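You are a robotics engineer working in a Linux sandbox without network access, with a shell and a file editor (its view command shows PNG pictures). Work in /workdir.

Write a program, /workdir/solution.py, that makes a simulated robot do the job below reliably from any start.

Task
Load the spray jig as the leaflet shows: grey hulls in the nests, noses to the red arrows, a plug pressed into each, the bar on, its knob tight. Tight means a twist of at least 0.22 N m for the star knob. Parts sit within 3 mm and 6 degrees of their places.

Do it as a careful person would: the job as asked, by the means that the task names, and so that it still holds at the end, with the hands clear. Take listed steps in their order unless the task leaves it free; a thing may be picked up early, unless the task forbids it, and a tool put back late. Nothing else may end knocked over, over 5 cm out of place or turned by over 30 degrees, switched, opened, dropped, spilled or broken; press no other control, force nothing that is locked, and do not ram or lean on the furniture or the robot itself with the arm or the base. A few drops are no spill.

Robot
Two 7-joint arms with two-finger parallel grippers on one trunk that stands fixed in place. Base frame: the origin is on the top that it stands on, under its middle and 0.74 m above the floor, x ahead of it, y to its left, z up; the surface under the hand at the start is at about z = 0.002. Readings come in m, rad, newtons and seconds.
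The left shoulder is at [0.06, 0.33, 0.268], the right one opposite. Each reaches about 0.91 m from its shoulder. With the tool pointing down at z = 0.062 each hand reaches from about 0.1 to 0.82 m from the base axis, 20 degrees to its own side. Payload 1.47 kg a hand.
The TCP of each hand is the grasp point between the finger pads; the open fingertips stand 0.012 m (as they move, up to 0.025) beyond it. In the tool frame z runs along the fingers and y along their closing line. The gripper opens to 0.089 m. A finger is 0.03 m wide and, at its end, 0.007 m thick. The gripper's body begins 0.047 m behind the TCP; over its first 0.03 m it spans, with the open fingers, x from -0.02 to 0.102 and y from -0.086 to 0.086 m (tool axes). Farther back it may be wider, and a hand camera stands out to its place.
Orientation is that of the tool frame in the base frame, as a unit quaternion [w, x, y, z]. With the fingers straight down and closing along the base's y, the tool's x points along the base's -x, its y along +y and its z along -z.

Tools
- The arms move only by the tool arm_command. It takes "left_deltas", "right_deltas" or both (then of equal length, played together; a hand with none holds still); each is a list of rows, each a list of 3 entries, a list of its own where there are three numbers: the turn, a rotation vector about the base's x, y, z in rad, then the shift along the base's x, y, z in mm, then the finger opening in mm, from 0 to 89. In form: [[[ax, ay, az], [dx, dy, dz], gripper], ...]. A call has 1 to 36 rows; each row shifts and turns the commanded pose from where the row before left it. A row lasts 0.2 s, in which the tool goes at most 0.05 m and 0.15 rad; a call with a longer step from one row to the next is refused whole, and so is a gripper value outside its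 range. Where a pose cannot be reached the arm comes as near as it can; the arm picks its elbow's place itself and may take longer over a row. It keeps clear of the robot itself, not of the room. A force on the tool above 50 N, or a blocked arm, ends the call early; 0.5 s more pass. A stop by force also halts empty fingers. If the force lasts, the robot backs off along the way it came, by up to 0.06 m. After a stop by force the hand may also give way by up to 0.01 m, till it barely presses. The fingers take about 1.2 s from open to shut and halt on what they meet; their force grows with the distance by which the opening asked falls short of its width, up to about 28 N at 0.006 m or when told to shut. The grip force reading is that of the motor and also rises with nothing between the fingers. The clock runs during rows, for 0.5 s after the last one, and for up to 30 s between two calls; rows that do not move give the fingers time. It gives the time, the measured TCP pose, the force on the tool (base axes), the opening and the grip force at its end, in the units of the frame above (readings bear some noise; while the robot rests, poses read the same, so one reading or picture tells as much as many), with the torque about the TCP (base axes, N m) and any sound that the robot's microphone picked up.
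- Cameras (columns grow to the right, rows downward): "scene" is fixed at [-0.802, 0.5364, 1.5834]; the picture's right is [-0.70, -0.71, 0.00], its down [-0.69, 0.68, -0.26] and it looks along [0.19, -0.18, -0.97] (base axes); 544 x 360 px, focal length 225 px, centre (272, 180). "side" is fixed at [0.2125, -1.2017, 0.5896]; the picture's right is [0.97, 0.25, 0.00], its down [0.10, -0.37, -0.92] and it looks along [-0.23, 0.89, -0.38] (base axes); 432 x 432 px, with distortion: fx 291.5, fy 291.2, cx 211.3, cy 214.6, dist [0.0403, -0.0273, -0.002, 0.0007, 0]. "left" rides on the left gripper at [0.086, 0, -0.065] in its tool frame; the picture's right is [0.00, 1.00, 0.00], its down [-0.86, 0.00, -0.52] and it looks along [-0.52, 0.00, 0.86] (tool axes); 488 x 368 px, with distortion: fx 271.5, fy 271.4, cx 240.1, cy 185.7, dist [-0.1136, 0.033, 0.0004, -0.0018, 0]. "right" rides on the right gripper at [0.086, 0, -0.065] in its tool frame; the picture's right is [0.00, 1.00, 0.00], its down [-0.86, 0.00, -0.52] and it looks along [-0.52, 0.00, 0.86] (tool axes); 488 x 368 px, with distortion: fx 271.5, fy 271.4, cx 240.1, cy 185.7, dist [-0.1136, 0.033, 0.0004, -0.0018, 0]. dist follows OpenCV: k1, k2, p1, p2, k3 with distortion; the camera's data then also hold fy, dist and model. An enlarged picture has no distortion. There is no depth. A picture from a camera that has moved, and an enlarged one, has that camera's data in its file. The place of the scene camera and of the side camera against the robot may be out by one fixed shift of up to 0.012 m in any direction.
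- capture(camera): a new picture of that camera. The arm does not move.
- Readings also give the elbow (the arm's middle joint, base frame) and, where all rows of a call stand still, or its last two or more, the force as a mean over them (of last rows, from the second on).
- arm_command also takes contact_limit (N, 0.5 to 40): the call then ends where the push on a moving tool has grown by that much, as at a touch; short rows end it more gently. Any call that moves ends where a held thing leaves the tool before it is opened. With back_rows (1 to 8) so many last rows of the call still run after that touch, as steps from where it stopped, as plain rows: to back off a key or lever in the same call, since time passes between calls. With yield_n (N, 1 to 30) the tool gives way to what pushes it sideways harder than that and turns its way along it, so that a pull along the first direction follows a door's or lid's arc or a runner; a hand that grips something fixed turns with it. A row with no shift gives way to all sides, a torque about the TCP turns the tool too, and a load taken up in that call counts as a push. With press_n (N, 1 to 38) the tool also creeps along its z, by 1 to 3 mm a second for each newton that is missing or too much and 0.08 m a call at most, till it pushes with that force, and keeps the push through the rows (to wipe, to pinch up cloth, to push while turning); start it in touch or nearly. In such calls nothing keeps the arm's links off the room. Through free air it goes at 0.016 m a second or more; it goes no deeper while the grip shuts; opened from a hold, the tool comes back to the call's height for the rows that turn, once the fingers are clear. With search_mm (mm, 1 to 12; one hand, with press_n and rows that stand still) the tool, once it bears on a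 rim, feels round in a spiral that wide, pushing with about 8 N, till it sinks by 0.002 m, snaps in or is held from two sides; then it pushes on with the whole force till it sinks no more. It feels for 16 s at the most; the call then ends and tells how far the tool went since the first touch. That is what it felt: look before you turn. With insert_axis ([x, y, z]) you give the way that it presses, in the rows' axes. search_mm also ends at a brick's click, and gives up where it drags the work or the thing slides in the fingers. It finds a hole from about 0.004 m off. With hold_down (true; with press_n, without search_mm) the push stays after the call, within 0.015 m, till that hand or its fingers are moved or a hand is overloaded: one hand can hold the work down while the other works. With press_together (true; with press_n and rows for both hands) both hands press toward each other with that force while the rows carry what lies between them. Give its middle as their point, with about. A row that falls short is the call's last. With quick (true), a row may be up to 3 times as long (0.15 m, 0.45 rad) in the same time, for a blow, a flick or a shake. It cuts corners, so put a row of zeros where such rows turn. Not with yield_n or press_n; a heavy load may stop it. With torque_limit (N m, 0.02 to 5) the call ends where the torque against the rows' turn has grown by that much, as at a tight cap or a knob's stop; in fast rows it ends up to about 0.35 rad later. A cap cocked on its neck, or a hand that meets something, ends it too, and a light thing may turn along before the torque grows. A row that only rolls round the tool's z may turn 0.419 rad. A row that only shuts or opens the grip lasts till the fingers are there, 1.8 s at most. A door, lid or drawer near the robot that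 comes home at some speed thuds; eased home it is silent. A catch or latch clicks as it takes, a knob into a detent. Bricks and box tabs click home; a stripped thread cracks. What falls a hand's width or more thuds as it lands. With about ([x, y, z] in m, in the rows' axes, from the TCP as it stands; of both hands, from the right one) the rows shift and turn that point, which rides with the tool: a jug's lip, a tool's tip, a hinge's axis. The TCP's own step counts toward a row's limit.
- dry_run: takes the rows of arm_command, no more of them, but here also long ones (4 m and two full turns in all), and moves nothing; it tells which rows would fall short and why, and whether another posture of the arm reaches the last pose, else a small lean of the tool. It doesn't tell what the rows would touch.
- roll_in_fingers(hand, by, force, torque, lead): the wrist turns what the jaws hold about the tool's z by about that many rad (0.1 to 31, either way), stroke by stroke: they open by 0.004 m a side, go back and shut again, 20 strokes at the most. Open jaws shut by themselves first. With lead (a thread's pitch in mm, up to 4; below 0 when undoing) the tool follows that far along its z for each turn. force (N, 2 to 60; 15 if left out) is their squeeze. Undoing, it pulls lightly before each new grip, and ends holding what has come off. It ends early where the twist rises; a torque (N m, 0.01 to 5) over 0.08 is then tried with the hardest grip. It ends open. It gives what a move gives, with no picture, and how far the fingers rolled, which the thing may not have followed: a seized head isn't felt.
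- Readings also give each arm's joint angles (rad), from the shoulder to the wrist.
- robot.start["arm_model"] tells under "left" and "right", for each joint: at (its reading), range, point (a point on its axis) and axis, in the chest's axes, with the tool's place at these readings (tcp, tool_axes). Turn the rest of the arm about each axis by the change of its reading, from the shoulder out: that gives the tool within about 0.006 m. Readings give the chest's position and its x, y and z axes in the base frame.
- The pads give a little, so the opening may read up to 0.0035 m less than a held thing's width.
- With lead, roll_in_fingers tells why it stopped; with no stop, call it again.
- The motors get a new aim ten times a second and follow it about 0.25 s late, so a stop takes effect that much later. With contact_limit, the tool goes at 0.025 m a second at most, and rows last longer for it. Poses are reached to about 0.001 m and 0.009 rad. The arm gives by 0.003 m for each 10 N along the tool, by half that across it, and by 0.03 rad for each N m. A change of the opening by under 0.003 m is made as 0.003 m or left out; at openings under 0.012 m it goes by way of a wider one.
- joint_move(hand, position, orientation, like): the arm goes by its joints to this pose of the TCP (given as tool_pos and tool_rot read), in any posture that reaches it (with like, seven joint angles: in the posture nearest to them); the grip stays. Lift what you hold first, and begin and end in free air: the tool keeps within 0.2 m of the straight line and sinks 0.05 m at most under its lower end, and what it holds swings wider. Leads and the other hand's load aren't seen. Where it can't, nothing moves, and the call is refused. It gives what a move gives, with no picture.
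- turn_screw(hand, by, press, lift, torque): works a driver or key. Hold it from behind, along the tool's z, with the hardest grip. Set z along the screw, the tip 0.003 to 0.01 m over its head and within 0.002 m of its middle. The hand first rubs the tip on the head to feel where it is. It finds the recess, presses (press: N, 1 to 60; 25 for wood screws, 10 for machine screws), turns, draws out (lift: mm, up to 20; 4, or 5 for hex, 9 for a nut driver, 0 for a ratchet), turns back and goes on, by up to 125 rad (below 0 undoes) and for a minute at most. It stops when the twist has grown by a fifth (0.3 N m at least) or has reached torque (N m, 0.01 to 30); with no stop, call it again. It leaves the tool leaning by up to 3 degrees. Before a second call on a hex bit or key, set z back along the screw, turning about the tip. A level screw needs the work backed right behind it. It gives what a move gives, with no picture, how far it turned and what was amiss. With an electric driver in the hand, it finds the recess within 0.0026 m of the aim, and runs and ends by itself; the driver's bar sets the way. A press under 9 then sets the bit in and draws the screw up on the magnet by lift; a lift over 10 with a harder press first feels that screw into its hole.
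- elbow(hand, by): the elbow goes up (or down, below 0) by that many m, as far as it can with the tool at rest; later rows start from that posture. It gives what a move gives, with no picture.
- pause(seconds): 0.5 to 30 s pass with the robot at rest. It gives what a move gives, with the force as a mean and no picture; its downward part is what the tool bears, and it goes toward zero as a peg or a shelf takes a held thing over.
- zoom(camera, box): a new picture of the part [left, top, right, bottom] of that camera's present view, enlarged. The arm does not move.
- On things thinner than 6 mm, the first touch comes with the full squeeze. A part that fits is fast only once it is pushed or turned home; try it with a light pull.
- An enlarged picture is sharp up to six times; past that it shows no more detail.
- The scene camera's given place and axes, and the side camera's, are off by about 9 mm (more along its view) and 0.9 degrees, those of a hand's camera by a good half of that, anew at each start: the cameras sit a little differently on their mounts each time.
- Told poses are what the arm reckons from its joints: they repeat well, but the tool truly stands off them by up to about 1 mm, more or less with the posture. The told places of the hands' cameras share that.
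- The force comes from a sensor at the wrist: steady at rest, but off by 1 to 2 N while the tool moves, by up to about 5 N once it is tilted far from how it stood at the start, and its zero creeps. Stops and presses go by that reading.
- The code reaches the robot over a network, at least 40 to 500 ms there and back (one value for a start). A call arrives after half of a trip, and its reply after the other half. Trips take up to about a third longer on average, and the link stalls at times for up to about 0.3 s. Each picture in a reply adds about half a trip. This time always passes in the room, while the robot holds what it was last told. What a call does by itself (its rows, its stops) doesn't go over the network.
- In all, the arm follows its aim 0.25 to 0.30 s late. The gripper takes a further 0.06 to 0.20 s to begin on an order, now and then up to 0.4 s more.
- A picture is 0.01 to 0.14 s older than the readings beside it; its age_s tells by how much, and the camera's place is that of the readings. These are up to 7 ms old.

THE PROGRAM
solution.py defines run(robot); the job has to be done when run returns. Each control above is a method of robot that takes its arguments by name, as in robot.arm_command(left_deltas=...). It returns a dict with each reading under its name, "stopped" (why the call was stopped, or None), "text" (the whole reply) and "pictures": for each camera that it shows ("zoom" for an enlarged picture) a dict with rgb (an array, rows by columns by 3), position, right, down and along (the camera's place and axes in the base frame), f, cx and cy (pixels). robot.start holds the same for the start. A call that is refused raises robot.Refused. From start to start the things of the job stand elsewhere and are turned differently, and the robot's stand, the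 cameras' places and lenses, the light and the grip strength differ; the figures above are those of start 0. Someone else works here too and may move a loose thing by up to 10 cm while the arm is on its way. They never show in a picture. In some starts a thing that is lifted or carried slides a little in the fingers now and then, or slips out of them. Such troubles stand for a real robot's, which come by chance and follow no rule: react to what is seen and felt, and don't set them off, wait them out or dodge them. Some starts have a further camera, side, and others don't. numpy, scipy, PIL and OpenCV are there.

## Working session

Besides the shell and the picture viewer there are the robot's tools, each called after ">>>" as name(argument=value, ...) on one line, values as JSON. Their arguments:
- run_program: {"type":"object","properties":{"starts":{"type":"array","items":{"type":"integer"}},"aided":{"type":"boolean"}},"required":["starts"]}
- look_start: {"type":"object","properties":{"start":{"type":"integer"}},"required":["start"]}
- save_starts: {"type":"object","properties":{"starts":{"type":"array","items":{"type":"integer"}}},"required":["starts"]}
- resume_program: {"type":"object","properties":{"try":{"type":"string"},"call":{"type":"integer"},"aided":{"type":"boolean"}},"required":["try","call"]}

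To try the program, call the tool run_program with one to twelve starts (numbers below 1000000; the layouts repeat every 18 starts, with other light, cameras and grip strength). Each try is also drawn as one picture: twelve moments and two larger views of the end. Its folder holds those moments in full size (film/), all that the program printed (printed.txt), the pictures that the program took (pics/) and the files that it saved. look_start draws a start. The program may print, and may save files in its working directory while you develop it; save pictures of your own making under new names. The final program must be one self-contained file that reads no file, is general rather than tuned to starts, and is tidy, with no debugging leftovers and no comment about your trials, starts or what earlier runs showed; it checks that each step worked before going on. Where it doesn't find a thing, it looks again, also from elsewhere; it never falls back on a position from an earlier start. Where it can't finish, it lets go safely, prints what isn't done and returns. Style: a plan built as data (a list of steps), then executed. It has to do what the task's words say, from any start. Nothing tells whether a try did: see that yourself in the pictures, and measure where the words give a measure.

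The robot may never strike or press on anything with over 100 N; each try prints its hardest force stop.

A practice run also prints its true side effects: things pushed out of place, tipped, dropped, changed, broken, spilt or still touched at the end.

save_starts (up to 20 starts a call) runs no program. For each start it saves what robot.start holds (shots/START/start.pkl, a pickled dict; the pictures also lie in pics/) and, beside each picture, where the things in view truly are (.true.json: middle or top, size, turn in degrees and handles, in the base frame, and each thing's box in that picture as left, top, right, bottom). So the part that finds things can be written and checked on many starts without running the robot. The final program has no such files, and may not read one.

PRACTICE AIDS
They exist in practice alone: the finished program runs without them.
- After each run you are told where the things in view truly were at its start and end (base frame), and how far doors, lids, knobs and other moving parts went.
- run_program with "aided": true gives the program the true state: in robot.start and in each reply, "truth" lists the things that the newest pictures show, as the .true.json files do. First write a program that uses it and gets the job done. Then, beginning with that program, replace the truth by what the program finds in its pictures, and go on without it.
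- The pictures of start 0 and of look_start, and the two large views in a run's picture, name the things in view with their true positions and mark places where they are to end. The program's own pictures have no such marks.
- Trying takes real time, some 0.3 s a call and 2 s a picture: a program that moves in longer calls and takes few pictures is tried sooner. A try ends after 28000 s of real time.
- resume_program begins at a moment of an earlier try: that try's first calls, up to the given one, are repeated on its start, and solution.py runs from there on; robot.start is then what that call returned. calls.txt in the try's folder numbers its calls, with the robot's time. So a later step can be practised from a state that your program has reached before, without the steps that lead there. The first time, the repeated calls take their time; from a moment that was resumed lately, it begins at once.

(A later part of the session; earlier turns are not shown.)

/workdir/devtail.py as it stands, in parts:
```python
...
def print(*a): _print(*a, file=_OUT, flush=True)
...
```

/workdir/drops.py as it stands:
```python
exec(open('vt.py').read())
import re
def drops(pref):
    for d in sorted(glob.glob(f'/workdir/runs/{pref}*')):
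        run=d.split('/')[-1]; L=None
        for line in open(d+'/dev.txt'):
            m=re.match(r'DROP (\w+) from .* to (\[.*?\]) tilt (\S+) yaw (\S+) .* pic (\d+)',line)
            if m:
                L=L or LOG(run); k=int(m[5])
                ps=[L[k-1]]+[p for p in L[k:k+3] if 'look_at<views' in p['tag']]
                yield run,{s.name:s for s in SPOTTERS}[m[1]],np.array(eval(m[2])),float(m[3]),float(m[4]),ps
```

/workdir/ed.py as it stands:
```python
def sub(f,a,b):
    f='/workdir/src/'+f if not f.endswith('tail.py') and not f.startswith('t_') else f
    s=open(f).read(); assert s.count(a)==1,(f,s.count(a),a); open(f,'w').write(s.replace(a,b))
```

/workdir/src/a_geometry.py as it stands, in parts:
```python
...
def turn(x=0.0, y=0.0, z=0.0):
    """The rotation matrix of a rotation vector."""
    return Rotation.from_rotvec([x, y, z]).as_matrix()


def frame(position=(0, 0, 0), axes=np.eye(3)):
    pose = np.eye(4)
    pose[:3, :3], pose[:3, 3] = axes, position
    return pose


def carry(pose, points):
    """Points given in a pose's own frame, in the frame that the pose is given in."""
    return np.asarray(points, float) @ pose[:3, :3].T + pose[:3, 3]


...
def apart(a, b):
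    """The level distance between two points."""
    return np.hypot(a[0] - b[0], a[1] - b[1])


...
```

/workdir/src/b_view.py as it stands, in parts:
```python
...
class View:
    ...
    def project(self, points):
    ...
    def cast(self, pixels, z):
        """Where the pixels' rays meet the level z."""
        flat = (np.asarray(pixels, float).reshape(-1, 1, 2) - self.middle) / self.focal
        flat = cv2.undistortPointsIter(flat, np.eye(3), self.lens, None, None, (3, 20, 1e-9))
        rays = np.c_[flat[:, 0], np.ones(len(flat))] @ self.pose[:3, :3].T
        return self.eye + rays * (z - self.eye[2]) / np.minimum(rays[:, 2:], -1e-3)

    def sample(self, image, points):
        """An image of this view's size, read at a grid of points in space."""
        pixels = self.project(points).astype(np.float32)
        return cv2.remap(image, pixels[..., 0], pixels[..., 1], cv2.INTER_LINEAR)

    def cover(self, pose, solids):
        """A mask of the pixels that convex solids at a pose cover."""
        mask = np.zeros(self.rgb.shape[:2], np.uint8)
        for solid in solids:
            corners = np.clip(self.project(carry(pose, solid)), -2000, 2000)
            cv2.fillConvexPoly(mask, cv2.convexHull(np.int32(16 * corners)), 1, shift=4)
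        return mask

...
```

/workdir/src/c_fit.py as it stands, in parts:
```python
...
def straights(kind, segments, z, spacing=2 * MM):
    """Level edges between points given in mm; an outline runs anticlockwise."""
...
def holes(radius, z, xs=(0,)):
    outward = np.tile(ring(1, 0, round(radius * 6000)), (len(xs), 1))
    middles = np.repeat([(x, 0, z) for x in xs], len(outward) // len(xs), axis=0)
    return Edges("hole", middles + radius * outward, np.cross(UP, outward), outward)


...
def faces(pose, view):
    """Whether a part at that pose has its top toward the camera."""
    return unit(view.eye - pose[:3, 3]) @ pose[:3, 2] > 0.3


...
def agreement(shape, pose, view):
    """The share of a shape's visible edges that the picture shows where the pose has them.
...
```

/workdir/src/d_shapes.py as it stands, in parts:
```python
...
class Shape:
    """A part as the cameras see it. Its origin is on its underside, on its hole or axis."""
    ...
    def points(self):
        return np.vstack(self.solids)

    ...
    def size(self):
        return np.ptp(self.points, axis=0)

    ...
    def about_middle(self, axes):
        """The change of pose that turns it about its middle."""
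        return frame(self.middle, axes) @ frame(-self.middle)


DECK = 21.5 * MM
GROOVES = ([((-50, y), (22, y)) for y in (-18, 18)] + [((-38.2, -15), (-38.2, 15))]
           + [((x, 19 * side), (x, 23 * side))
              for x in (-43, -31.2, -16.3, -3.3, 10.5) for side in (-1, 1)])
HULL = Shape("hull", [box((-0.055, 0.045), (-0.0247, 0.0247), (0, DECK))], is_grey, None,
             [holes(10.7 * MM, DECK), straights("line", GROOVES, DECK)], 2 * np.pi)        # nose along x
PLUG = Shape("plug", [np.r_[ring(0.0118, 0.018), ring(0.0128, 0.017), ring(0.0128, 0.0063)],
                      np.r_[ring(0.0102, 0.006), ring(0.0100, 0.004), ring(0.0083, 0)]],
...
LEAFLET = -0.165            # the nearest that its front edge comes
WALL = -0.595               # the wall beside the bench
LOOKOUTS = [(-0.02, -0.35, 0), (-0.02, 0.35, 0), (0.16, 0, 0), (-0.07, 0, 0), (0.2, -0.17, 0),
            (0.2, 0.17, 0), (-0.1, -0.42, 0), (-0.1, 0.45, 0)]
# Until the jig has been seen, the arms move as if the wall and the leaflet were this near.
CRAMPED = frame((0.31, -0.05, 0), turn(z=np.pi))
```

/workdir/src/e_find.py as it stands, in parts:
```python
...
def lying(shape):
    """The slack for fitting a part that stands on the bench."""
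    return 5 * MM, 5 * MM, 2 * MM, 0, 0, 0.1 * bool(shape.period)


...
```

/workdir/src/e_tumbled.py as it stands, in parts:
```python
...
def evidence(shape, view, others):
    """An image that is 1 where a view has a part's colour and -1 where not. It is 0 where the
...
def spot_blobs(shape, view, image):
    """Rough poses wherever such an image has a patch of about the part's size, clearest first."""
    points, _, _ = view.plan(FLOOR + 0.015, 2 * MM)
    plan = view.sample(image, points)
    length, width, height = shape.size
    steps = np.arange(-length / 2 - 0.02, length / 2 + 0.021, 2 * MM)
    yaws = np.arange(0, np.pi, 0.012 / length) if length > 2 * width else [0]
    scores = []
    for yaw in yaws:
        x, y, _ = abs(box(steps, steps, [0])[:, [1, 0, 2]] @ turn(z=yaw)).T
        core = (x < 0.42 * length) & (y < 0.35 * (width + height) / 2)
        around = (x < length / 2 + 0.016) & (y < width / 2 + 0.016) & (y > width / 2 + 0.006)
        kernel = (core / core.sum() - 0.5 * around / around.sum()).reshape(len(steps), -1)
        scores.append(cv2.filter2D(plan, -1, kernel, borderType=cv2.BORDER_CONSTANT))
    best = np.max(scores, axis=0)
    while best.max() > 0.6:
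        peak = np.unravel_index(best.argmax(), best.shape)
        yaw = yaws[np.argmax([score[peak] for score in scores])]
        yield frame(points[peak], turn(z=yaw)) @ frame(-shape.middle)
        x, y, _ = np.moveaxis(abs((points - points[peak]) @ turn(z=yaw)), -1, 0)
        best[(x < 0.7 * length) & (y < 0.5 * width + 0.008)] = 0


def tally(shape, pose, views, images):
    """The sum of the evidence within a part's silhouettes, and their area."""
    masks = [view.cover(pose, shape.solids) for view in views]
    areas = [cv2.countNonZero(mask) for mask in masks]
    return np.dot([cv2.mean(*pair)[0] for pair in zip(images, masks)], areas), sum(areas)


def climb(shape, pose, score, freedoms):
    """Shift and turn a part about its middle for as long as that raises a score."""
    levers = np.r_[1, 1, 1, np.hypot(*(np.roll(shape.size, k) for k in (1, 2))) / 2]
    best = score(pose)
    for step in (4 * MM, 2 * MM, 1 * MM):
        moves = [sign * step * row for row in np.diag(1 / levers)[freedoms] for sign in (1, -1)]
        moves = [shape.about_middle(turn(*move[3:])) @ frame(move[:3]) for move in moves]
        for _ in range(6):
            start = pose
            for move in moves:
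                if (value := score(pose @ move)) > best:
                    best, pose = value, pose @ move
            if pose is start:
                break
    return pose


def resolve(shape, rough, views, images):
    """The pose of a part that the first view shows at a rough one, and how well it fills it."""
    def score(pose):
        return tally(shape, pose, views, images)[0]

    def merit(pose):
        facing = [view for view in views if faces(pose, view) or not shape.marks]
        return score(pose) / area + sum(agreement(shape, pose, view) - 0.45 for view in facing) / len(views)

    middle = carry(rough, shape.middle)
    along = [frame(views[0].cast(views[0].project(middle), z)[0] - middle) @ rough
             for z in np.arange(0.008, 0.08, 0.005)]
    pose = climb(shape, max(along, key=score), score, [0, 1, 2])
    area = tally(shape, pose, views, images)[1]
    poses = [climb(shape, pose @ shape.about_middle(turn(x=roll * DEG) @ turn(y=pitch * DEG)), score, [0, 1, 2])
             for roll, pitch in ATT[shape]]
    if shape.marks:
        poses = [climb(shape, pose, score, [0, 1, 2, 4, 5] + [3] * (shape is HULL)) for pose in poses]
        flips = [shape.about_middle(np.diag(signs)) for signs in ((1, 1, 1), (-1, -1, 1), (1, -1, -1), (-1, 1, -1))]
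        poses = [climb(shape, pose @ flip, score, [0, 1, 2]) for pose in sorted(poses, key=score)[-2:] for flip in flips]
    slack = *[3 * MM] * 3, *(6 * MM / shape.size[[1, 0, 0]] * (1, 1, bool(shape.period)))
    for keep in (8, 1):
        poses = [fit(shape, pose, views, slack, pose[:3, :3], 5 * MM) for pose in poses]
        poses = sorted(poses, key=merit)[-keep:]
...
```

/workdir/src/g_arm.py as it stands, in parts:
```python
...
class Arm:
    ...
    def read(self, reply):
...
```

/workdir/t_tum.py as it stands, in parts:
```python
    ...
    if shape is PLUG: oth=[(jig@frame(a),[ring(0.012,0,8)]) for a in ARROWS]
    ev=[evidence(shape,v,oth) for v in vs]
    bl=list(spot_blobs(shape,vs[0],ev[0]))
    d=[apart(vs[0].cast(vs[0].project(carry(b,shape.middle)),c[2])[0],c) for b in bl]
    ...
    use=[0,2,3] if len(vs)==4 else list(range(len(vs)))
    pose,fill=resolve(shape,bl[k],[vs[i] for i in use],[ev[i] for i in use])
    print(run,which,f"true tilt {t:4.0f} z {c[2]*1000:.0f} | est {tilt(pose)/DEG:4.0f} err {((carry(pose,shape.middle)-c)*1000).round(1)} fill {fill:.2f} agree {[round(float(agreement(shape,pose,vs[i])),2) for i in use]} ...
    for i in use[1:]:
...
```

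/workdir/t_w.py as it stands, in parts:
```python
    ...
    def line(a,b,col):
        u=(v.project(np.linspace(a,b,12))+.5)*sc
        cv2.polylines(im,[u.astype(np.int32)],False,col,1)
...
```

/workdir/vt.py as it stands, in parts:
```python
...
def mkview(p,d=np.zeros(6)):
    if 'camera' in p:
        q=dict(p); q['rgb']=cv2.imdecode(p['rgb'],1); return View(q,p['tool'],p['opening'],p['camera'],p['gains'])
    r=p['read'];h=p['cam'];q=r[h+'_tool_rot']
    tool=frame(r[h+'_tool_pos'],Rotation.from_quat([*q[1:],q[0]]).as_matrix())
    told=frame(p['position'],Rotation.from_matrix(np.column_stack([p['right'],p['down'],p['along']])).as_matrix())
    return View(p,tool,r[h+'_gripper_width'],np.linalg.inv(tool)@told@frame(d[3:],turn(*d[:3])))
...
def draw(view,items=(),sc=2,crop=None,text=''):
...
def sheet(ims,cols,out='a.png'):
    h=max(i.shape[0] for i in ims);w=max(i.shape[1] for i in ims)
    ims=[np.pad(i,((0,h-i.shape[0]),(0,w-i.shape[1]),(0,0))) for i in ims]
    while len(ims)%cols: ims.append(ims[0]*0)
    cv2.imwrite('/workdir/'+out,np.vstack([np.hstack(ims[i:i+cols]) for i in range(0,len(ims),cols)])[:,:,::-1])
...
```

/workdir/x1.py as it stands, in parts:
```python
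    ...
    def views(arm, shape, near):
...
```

```bash
cd /workdir && cat > t1.py <<'EOF'
exec(open('drops.py').read())
ims=[]
for run,shape,c,t,yaw,ps in drops('026_start9'):
    if shape is KNOB:
        for p in [ps[0]]+ps[-2:]:
            v=mkview(p); im=draw(v,sc=1); e=evidence(KNOB,v,[]); ims.append(im)
        for p in [ps[0]]+ps[-2:]:
            v=mkview(p); e=evidence(KNOB,v,[]); im=np.uint8(np.dstack([e*100+128]*3)); cv2.circle(im,tuple(v.project(c).astype(int)),5,(255,0,0),1); ims.append(im)
sheet(ims,3)
EOF
python3 t1.py
```

```text
(no output)
```

View /workdir/a.png

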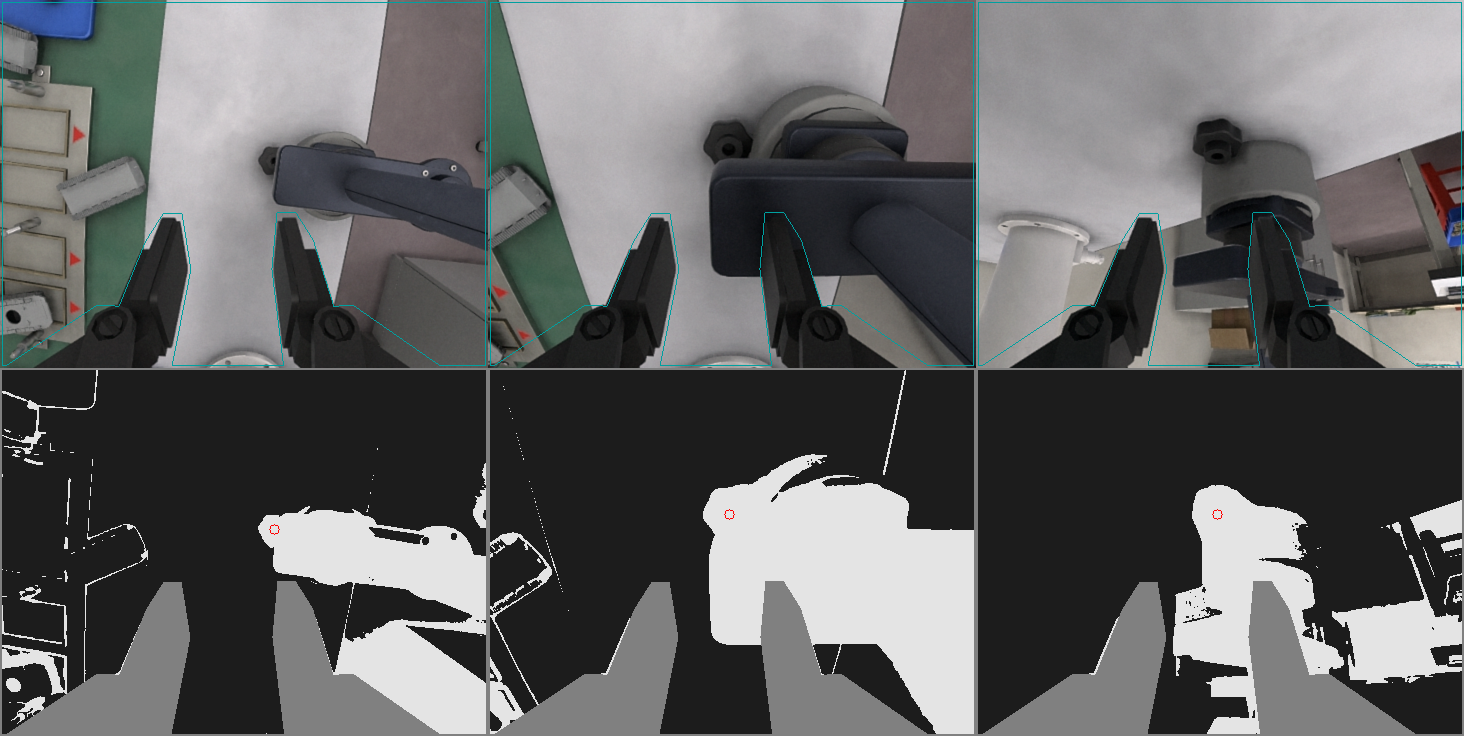

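```bash
cd /workdir && cat > t1.py <<'EOF'
exec(open('drops.py').read())
ims=[]
for run,shape,c,t,yaw,ps in drops('026'):
    if shape is HULL and t==0:
        pose=frame(c,turn(z=(yaw-90)*DEG))@frame((0.004,0,-0.011))
        vs=[mkview(p) for p in ps]
        pose=fit(HULL,pose,vs,lying(HULL))
        for v in vs[1:]:
            for s in (-1,1):
                d=carry(np.linalg.inv(pose),v.eye)
                if s*d[1]>0.11:
                    xs=np.arange(-0.065,0.056,0.00025); zs=np.arange(0.03,-0.008,-0.00025)
                    P=np.stack(np.meshgrid(xs,[s*0.0247],zs,indexing='ij'),-1)[:,0].transpose(1,0,2)
                    im=v.sample(v.rgb,carry(pose,P)); im=np.clip(im*1.6,0,255).astype(np.uint8).copy()
                    for x in range(-60,56,10): cv2.line(im,(int((x+65)*4),140),(int((x+65)*4),152),(255,255,0) if x else (255,0,0),1)
                    for z in (0,10,20): cv2.line(im,(0,int((30-z)*4)),(12,int((30-z)*4)),(255,255,0),1)
                    ims.append(im)
sheet(ims[:8],2)
EOF
python3 t1.py
```

```text
(no output)
```

View /workdir/a.png

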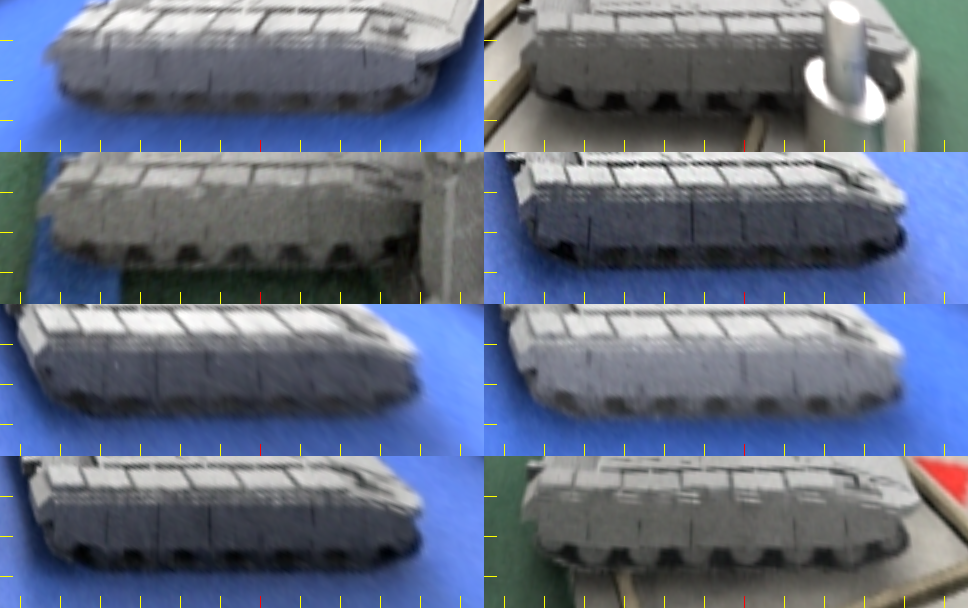

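```bash
cd /workdir && python3 - <<'EOF'
from ed import sub
sub('d_shapes.py','''HULL = Shape("hull", [box((-0.055, 0.045), (-0.0247, 0.0247), (0, DECK))], is_grey, None,
             [holes(10.7 * MM, DECK), straights("line", GROOVES, DECK)], 2 * np.pi)        # nose along x
''','''PROFILE = [(-42, 0), (28, 0), (41, 8), (45, 16), (25, 21.5), (-55, 21.5), (-53, 8)]    # nose along x
HULL = Shape("hull", [np.array([(x, y, z) for x, z in PROFILE for y in (-24.7, 24.7)]) * MM],
             is_grey, None, [holes(10.7 * MM, DECK), straights("line", GROOVES, DECK)], 2 * np.pi)
''')
s=open('src/d_shapes.py').read()
i=s.index('LOOKOUTS ='); j=s.index('# Until the jig')
s=s[:i]+s[j:]
s=s.replace('''WALL = -0.595               # the wall beside the bench
''','''WALL = -0.595               # the wall on one side of the bench
BOXES = 0.58                # where the boxes and the label feeder on its other side begin
''')
open('src/d_shapes.py','w').write(s)

s=open('src/e_tumbled.py').read()
i=s.index('def climb(')
s=s[:i]+'''def climb(shape, pose, score, freedoms):
    """Shift a part, and with six freedoms turn it too, for as long as that raises a score."""
    levers = np.r_[1, 1, 1, np.hypot(*(np.roll(shape.size, k) for k in (1, 2))) / 2]
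    best = score(pose)
    for step in (4 * MM, 2 * MM, 1 * MM):
        moves = [sign * step * row for row in np.diag(1 / levers)[:freedoms] for sign in (1, -1)]
        moves = [shape.about_middle(turn(*move[3:])) @ frame(move[:3]) for move in moves]
        for _ in range(6):
            start = pose
            for move in moves:
                if (value := score(pose @ move)) > best:
                    best, pose = value, pose @ move
            if pose is start:
                break
    return pose


def resolve(shape, rough, views, images):
    """The pose of a part that the first view shows at a rough one, or None if it is no such part."""
    def score(pose):
        return tally(shape, pose, views, images)[0]

    def merit(pose):
        edged = [view for view in views if faces(pose, view) or not shape.marks]
        edges = sum(agreement(shape, pose, view) - 0.45 for view in edged)
        return min(score(pose) / area, 1) + edges / len(views)

    middle = carry(rough, shape.middle)
    along = [frame(views[0].cast(views[0].project(middle), z)[0] - middle) @ rough
             for z in np.arange(0.008, 0.08, 0.005)]
    pose = climb(shape, max(along, key=score), score, 3)
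    area = tally(shape, pose, views, images)[1]
    pitches = np.linspace(-1, 1, 5) * np.arcsin(min(0.032 / shape.size[0], 1))
    turns = [turn(z=yaw) @ turn(x=roll * DEG) @ turn(y=pitch) for pitch in pitches
             for roll in range(0, 360, 45) for yaw in ((0, np.pi) if shape is HULL else (0,))]
    poses = [climb(shape, pose @ shape.about_middle(axes), score, 3) for axes in turns]
    poses += [climb(shape, pose, score, 6) for pose in sorted(poses, key=score)[-8:]]
    slack = *[3 * MM] * 3, *(6 * MM / shape.size[[1, 0, 0]] * (1, 1, bool(shape.period)))
    for keep in (8, 1):
        poses = [fit(shape, pose, views, slack, pose[:3, :3], 5 * MM) for pose in poses]
        poses = sorted(poses, key=merit)[-keep:]
    resolve.merit = merit(poses[0])
    return poses[0] if merit(poses[0]) > (0.4 if shape is HULL else 0.7) else None
'''
s=s.replace("        yield frame(points[peak], turn(z=yaw)) @ frame(-shape.middle)","        spot_blobs.score = best.max()\n        yield frame(points[peak], turn(z=yaw)) @ frame(-shape.middle)")
open('src/e_tumbled.py','w').write(s)
s=open('t_tum.py').read()
s=s.replace("    ev=[evidence","    oth+=[(b.pose,[box(*zip(np.array(b.low)-b.radius,np.array(b.high)+b.radius))]) for b in MAST]\n    ev=[evidence")
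s=s.replace("    bl=list(spot_blobs(shape,vs[0],ev[0]))","""    bs=[(b,spot_blobs.score) for b in spot_blobs(shape,vs[0],ev[0]) if (q:=carry(np.linalg.inv(jig),b[:3,3]))[0]>LEAFLET-0.015 and b[0,3]>-0.03 and abs(q[1])<0.58]; bl=[b for b,_ in bs]
    T=[np.array(x['centre']) for x in ps[0]['truth'] if x['name'].endswith(shape.name)]
    tag=' '.join(f"{sc:.2f}{'*' if min(apart(vs[0].cast(vs[0].project(carry(b,shape.middle)),u[2])[0],u) for u in T)<0.03 else ''}" for b,sc in bs[:8])""")
s=s.replace("pose,fill=resolve(shape,bl[k],[vs[i] for i in use],[ev[i] for i in use])","pose=resolve(shape,bl[k],[vs[i] for i in use],[ev[i] for i in use]); fill=resolve.merit\n    if pose is None: print(run,t,'REJECTED',fill,tag); continue")
s=s.replace("agree {[round(float(agreement(shape,pose,vs[i])),2) for i in use]} blob {k}/{len(bl)} of {ntrue} d {d[k]*1000:.0f} cpu {time.process_time()-t0:.1f}","cpu {time.process_time()-t0:.0f} {tag}").replace("print(run,which,f\"true","print(run[-2:],f\"true")
open('t_tum.py','w').write(s)
EOF
((python3 t_tum.py plug;python3 t_tum.py knob) > o1.txt 2>&1 &  (python3 t_tum.py hull; python3 t_tum.py bar) > o2.txt 2>&1; wait); cat o1.txt o2.txt
```

```text
t2 true tilt   22 z 37 | est   24 err [1.  0.  0.9] fill 1.13 cpu 3 1.50*
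t2 true tilt  148 z 40 | est  146 err [ 0.9  1.1 -0.4] fill 1.24 cpu 4 1.50* 1.50*
t2 true tilt  180 z 15 | est  178 err [ 0.2 -0.   0.3] fill 1.15 cpu 4 1.50* 1.50*
t3 true tilt    0 z 34 | est    1 err [-0.9  0.3  0.9] fill 1.05 cpu 3 1.50*
t3 true tilt  180 z 15 | est  176 err [-0.  -0.1 -0.2] fill 1.25 cpu 3 1.48*
t3 true tilt   14 z 20 | est   13 err [ 0.5 -0.6  0.6] fill 0.98 cpu 3 1.50* 1.50*
t3 true tilt    0 z 11 | est    3 err [ 0.7  0.5 -0.4] fill 1.37 cpu 3 1.50* 1.50* 1.50*
t4 true tilt   51 z 38 | est   51 err [1.  0.7 0.6] fill 1.14 cpu 3 1.50*
t4 true tilt    0 z 11 | est    2 err [0.6 0.  0.1] fill 1.39 cpu 3 1.50* 1.50*
t4 true tilt  180 z 15 | est  178 err [ 0.1  0.8 -0.7] fill 1.20 cpu 3 1.50* 1.49*
t4 true tilt   90 z 14 | est   92 err [-0.1  0.3 -0.1] fill 1.25 cpu 3 1.50* 1.41*
t6 true tilt  180 z 15 | est  178 err [ 1.3 -1.1 -0.6] fill 1.00 cpu 3 1.50* 1.49*
t6 true tilt   37 z 16 | est   36 err [1.4 0.2 0.1] fill 1.27 cpu 3 1.50*
t6 true tilt    0 z 34 | est    1 err [ 0.4 -0.3  1.1] fill 1.09 cpu 3 1.50*
t6 true tilt  180 z 11 | est  178 err [ 1.1 -1.3  0.7] fill 1.11 cpu 4 1.50* 1.44* 1.33*
t7 true tilt  180 z 40 | est  179 err [ 0.2 -0.2 -0.3] fill 1.50 cpu 3 1.50*
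t7 true tilt   28 z 37 | est   28 err [ 0.3 -0.   0.1] fill 1.31 cpu 3 1.50* 1.50*
t7 true tilt   60 z 18 | est   60 err [-0.9  0.7 -0.3] fill 1.07 cpu 3 1.50* 1.49*
t8 true tilt  180 z 11 | est  179 err [ 0.6  0.3 -0.6] fill 1.31 cpu 3 1.50*
t8 true tilt   32 z 38 | est   33 err [ 0.6 -0.7 -0.5] fill 1.25 cpu 3 1.50* 1.50*
t8 true tilt  178 z 40 | est  179 err [-0.2 -0.5  0.4] fill 1.46 cpu 3 1.50* 1.50* 1.50* 1.49*
t8 true tilt  180 z 15 | est  176 err [-0.1 -0.3 -0. ] fill 1.30 cpu 3 1.50* 1.49* 1.46*
t3 true tilt    0 z 12 | est    3 err [-0.6 -0.9  0.1] fill 1.02 cpu 3 1.49* 0.65
t4 true tilt   51 z 24 | est   51 err [ 0.9  0.8 -0.9] fill 1.13 cpu 3 1.49*
t6 true tilt   51 z 14 | est   50 err [ 0.6 -0.4  0.4] fill 1.21 cpu 3 1.46* 0.89 0.78 0.70
t7 true tilt  136 z 28 | est  133 err [-0.1  1.   0.4] fill 1.18 cpu 3 1.48* 0.68 0.67
t8 true tilt    0 z 12 | est    3 err [ 0.5  0.2 -0.1] fill 1.17 cpu 3 1.50* 0.74 0.66
12 true tilt  180 z 11 | est  179 err [ 0.1 -0.1 -0.1] fill 1.41 cpu 3 1.50* 0.96 0.80 0.75
026_start9 knob 180.0 NO BLOB [0.383 0.413 0.363 0.431]
10 true tilt  162 z 19 | est  161 err [1.6 0.4 1. ] fill 1.00 cpu 3 1.50* 1.47* 1.16 1.00 0.98 0.92 0.84 0.81
10 true tilt  172 z 23 | est  180 err [-0.2  0.5 -1.9] fill 0.90 cpu 3 1.50* 1.49* 1.24 1.15 1.03 0.89
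10 true tilt    0 z 17 | est    5 err [-2.3  3.2  0.6] fill 1.08 cpu 3 1.50* 1.49* 0.97 0.76 0.64
10 true tilt    0 z 25 | est    2 err [-0.5  2.3  1.1] fill 1.24 cpu 3 1.47* 1.45* 1.35*
11 true tilt   90 z 37 | est   91 err [ 1.  -0.6  0.4] fill 0.55 cpu 3 1.22 1.20 1.19* 0.84 0.65
11 true tilt    0 z 25 | est    0 err [ 0.1  0.5 -1.1] fill 1.19 cpu 4 1.35* 1.13 0.99* 0.77
11 true tilt    0 z 17 | est    1 err [ 1.4 -0.2 -1.2] fill 1.36 cpu 3 1.50* 1.50* 0.66
11 true tilt   10 z 17 | est   10 err [ 1.1  0.3 -0.5] fill 1.37 cpu 3 1.49* 1.47* 1.19* 0.94 0.79 0.75
12 true tilt  180 z 25 | est  176 err [ 1.4  0.8 -2. ] fill 0.88 cpu 3 1.49* 1.29* 0.62 0.61
12 true tilt    0 z 17 | est    0 err [ 1.4 -0.2 -0.6] fill 1.41 cpu 3 1.50* 1.50* 1.20 1.10 0.95 0.92 0.87 0.82
12 true tilt  165 z 18 | est  165 err [-0.3  0.4  1.2] fill 0.94 cpu 3 1.50* 1.43* 1.39 1.38* 1.22 1.17 1.01 0.97
t9 true tilt    0 z 17 | est    0 err [ 1.4  0.4 -0.7] fill 1.37 cpu 3 1.50* 1.50* 1.22 1.03 1.00 0.92 0.90 0.88
t9 true tilt    0 z 25 | est    0 err [ 2.   1.4 -0.8] fill 1.34 cpu 3 1.42* 1.37* 1.25 0.90 0.84 0.79 0.76 0.73
t9 true tilt  165 z 20 | est  167 err [-0.6  0.   0.4] fill 0.97 cpu 3 1.44* 1.40* 0.97 0.97* 0.79
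t9 true tilt  171 z 17 | est  173 err [-0.3 -0.5 -0.2] fill 0.85 cpu 3 1.49* 1.47* 0.70
t2 true tilt    0 z 8 | est    1 err [ 1.7  0.1 -0.7] fill 1.12 cpu 6 1.49* 0.62
t3 true tilt  180 z 8 | est    1 err [ 0.2 -0.2 -1.7] fill 1.16 cpu 5 1.49* 0.68 0.65
t4 true tilt  180 z 8 | est    0 err [ 0.8  0.  -0.8] fill 1.26 cpu 6 1.49*
t6 true tilt    0 z 8 | est    1 err [ 0.5 -0.4 -0.7] fill 1.31 cpu 5 1.49* 0.70 0.62 0.62
t7 true tilt    0 z 8 | est    0 err [ 0.5  1.8 -1.1] fill 1.44 cpu 5 1.49* 0.77
t8 true tilt    2 z 54 | est    2 err [-0.3 -1.3 -0.4] fill 0.97 cpu 5 1.47* 0.75 0.68
```

```bash
cd /workdir && cat > t1.py <<'EOF'
exec(open('drops.py').read())
ims=[]
def crisp(v,pose):
    l=v.channels['light']; m=(v.cover(pose,HULL.solids)>0)&(v.free>0)
    e=abs(cv2.GaussianBlur(l,(0,0),1)-cv2.GaussianBlur(l,(0,0),3))/(cv2.GaussianBlur(l,(0,0),3)+10)
    return np.median(e[m]) if m.any() else 0
for run,shape,c,t,yaw,ps in drops('026'):
    if shape is not HULL: continue
    v=mkview(ps[0]); jig=ps[0]['jig']
    ev=evidence(HULL,v,[(b.pose,[box(*zip(np.array(b.low)-b.radius,np.array(b.high)+b.radius))]) for b in MAST])
    T=[np.array(x['centre']) for x in ps[0]['truth'] if x['name'].endswith(shape.name)]
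    out=[]
    for b in spot_blobs(HULL,v,ev):
        q=carry(np.linalg.inv(jig),b[:3,3]); m=carry(b,HULL.middle)
        if spot_blobs.score>0.9 and q[0]>LEAFLET-0.015 and b[0,3]>-0.03 and abs(q[1])<0.58:
            true=min(apart(v.cast(v.project(m),u[2])[0],u) for u in T)<0.03
            out.append(f"{spot_blobs.score:.2f}{'*' if true else ''}/{crisp(v,b)*100:.1f}")
            if not true and spot_blobs.score>1.1: ims.append(draw(v,sc=1,crop=(m,150),text=out[-1]))
    print(run[-2:],t,*out)
sheet(ims,6)
EOF
python3 t1.py
```

```text
10 162.0 1.50*/2.0 1.47*/3.7 1.16/0.5 1.00/0.5 0.98/0.5 0.92/0.5
10 172.0 1.50*/2.0 1.49*/2.1 1.24/0.6 1.15/0.5 1.03/0.3
10 0.0 1.50*/3.0 1.49*/2.7 0.97/0.7
10 0.0 1.47*/2.4 1.45*/2.4 1.35*/3.5
11 90.0 1.22/0.9 1.20/1.2 1.19*/4.6
11 0.0 1.35*/3.3 1.13/0.6 0.99*/5.2
11 0.0 1.50*/3.4 1.50*/3.5
11 10.0 1.49*/5.1 1.47*/4.2 1.19*/4.9 0.94/2.5
12 180.0 1.49*/2.1 1.29*/4.9
12 0.0 1.50*/3.0 1.50*/2.7 1.20/2.6 1.10/3.7 0.95/0.4 0.92/1.7
12 165.0 1.50*/2.2 1.43*/4.5 1.39/1.3 1.38*/2.0 1.22/1.9 1.17/0.3 1.01/0.5 0.97/0.7 0.96/0.9
t9 0.0 1.50*/3.0 1.50*/3.2 1.22/1.4 1.03/0.3 1.00/0.4 0.92/0.5 0.90/0.7
t9 0.0 1.42*/2.0 1.37*/5.1 1.25/1.2
t9 165.0 1.44*/4.0 1.40*/2.0 0.97/3.0 0.97*/4.7
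t9 171.0 1.49*/3.0 1.47*/1.8
```

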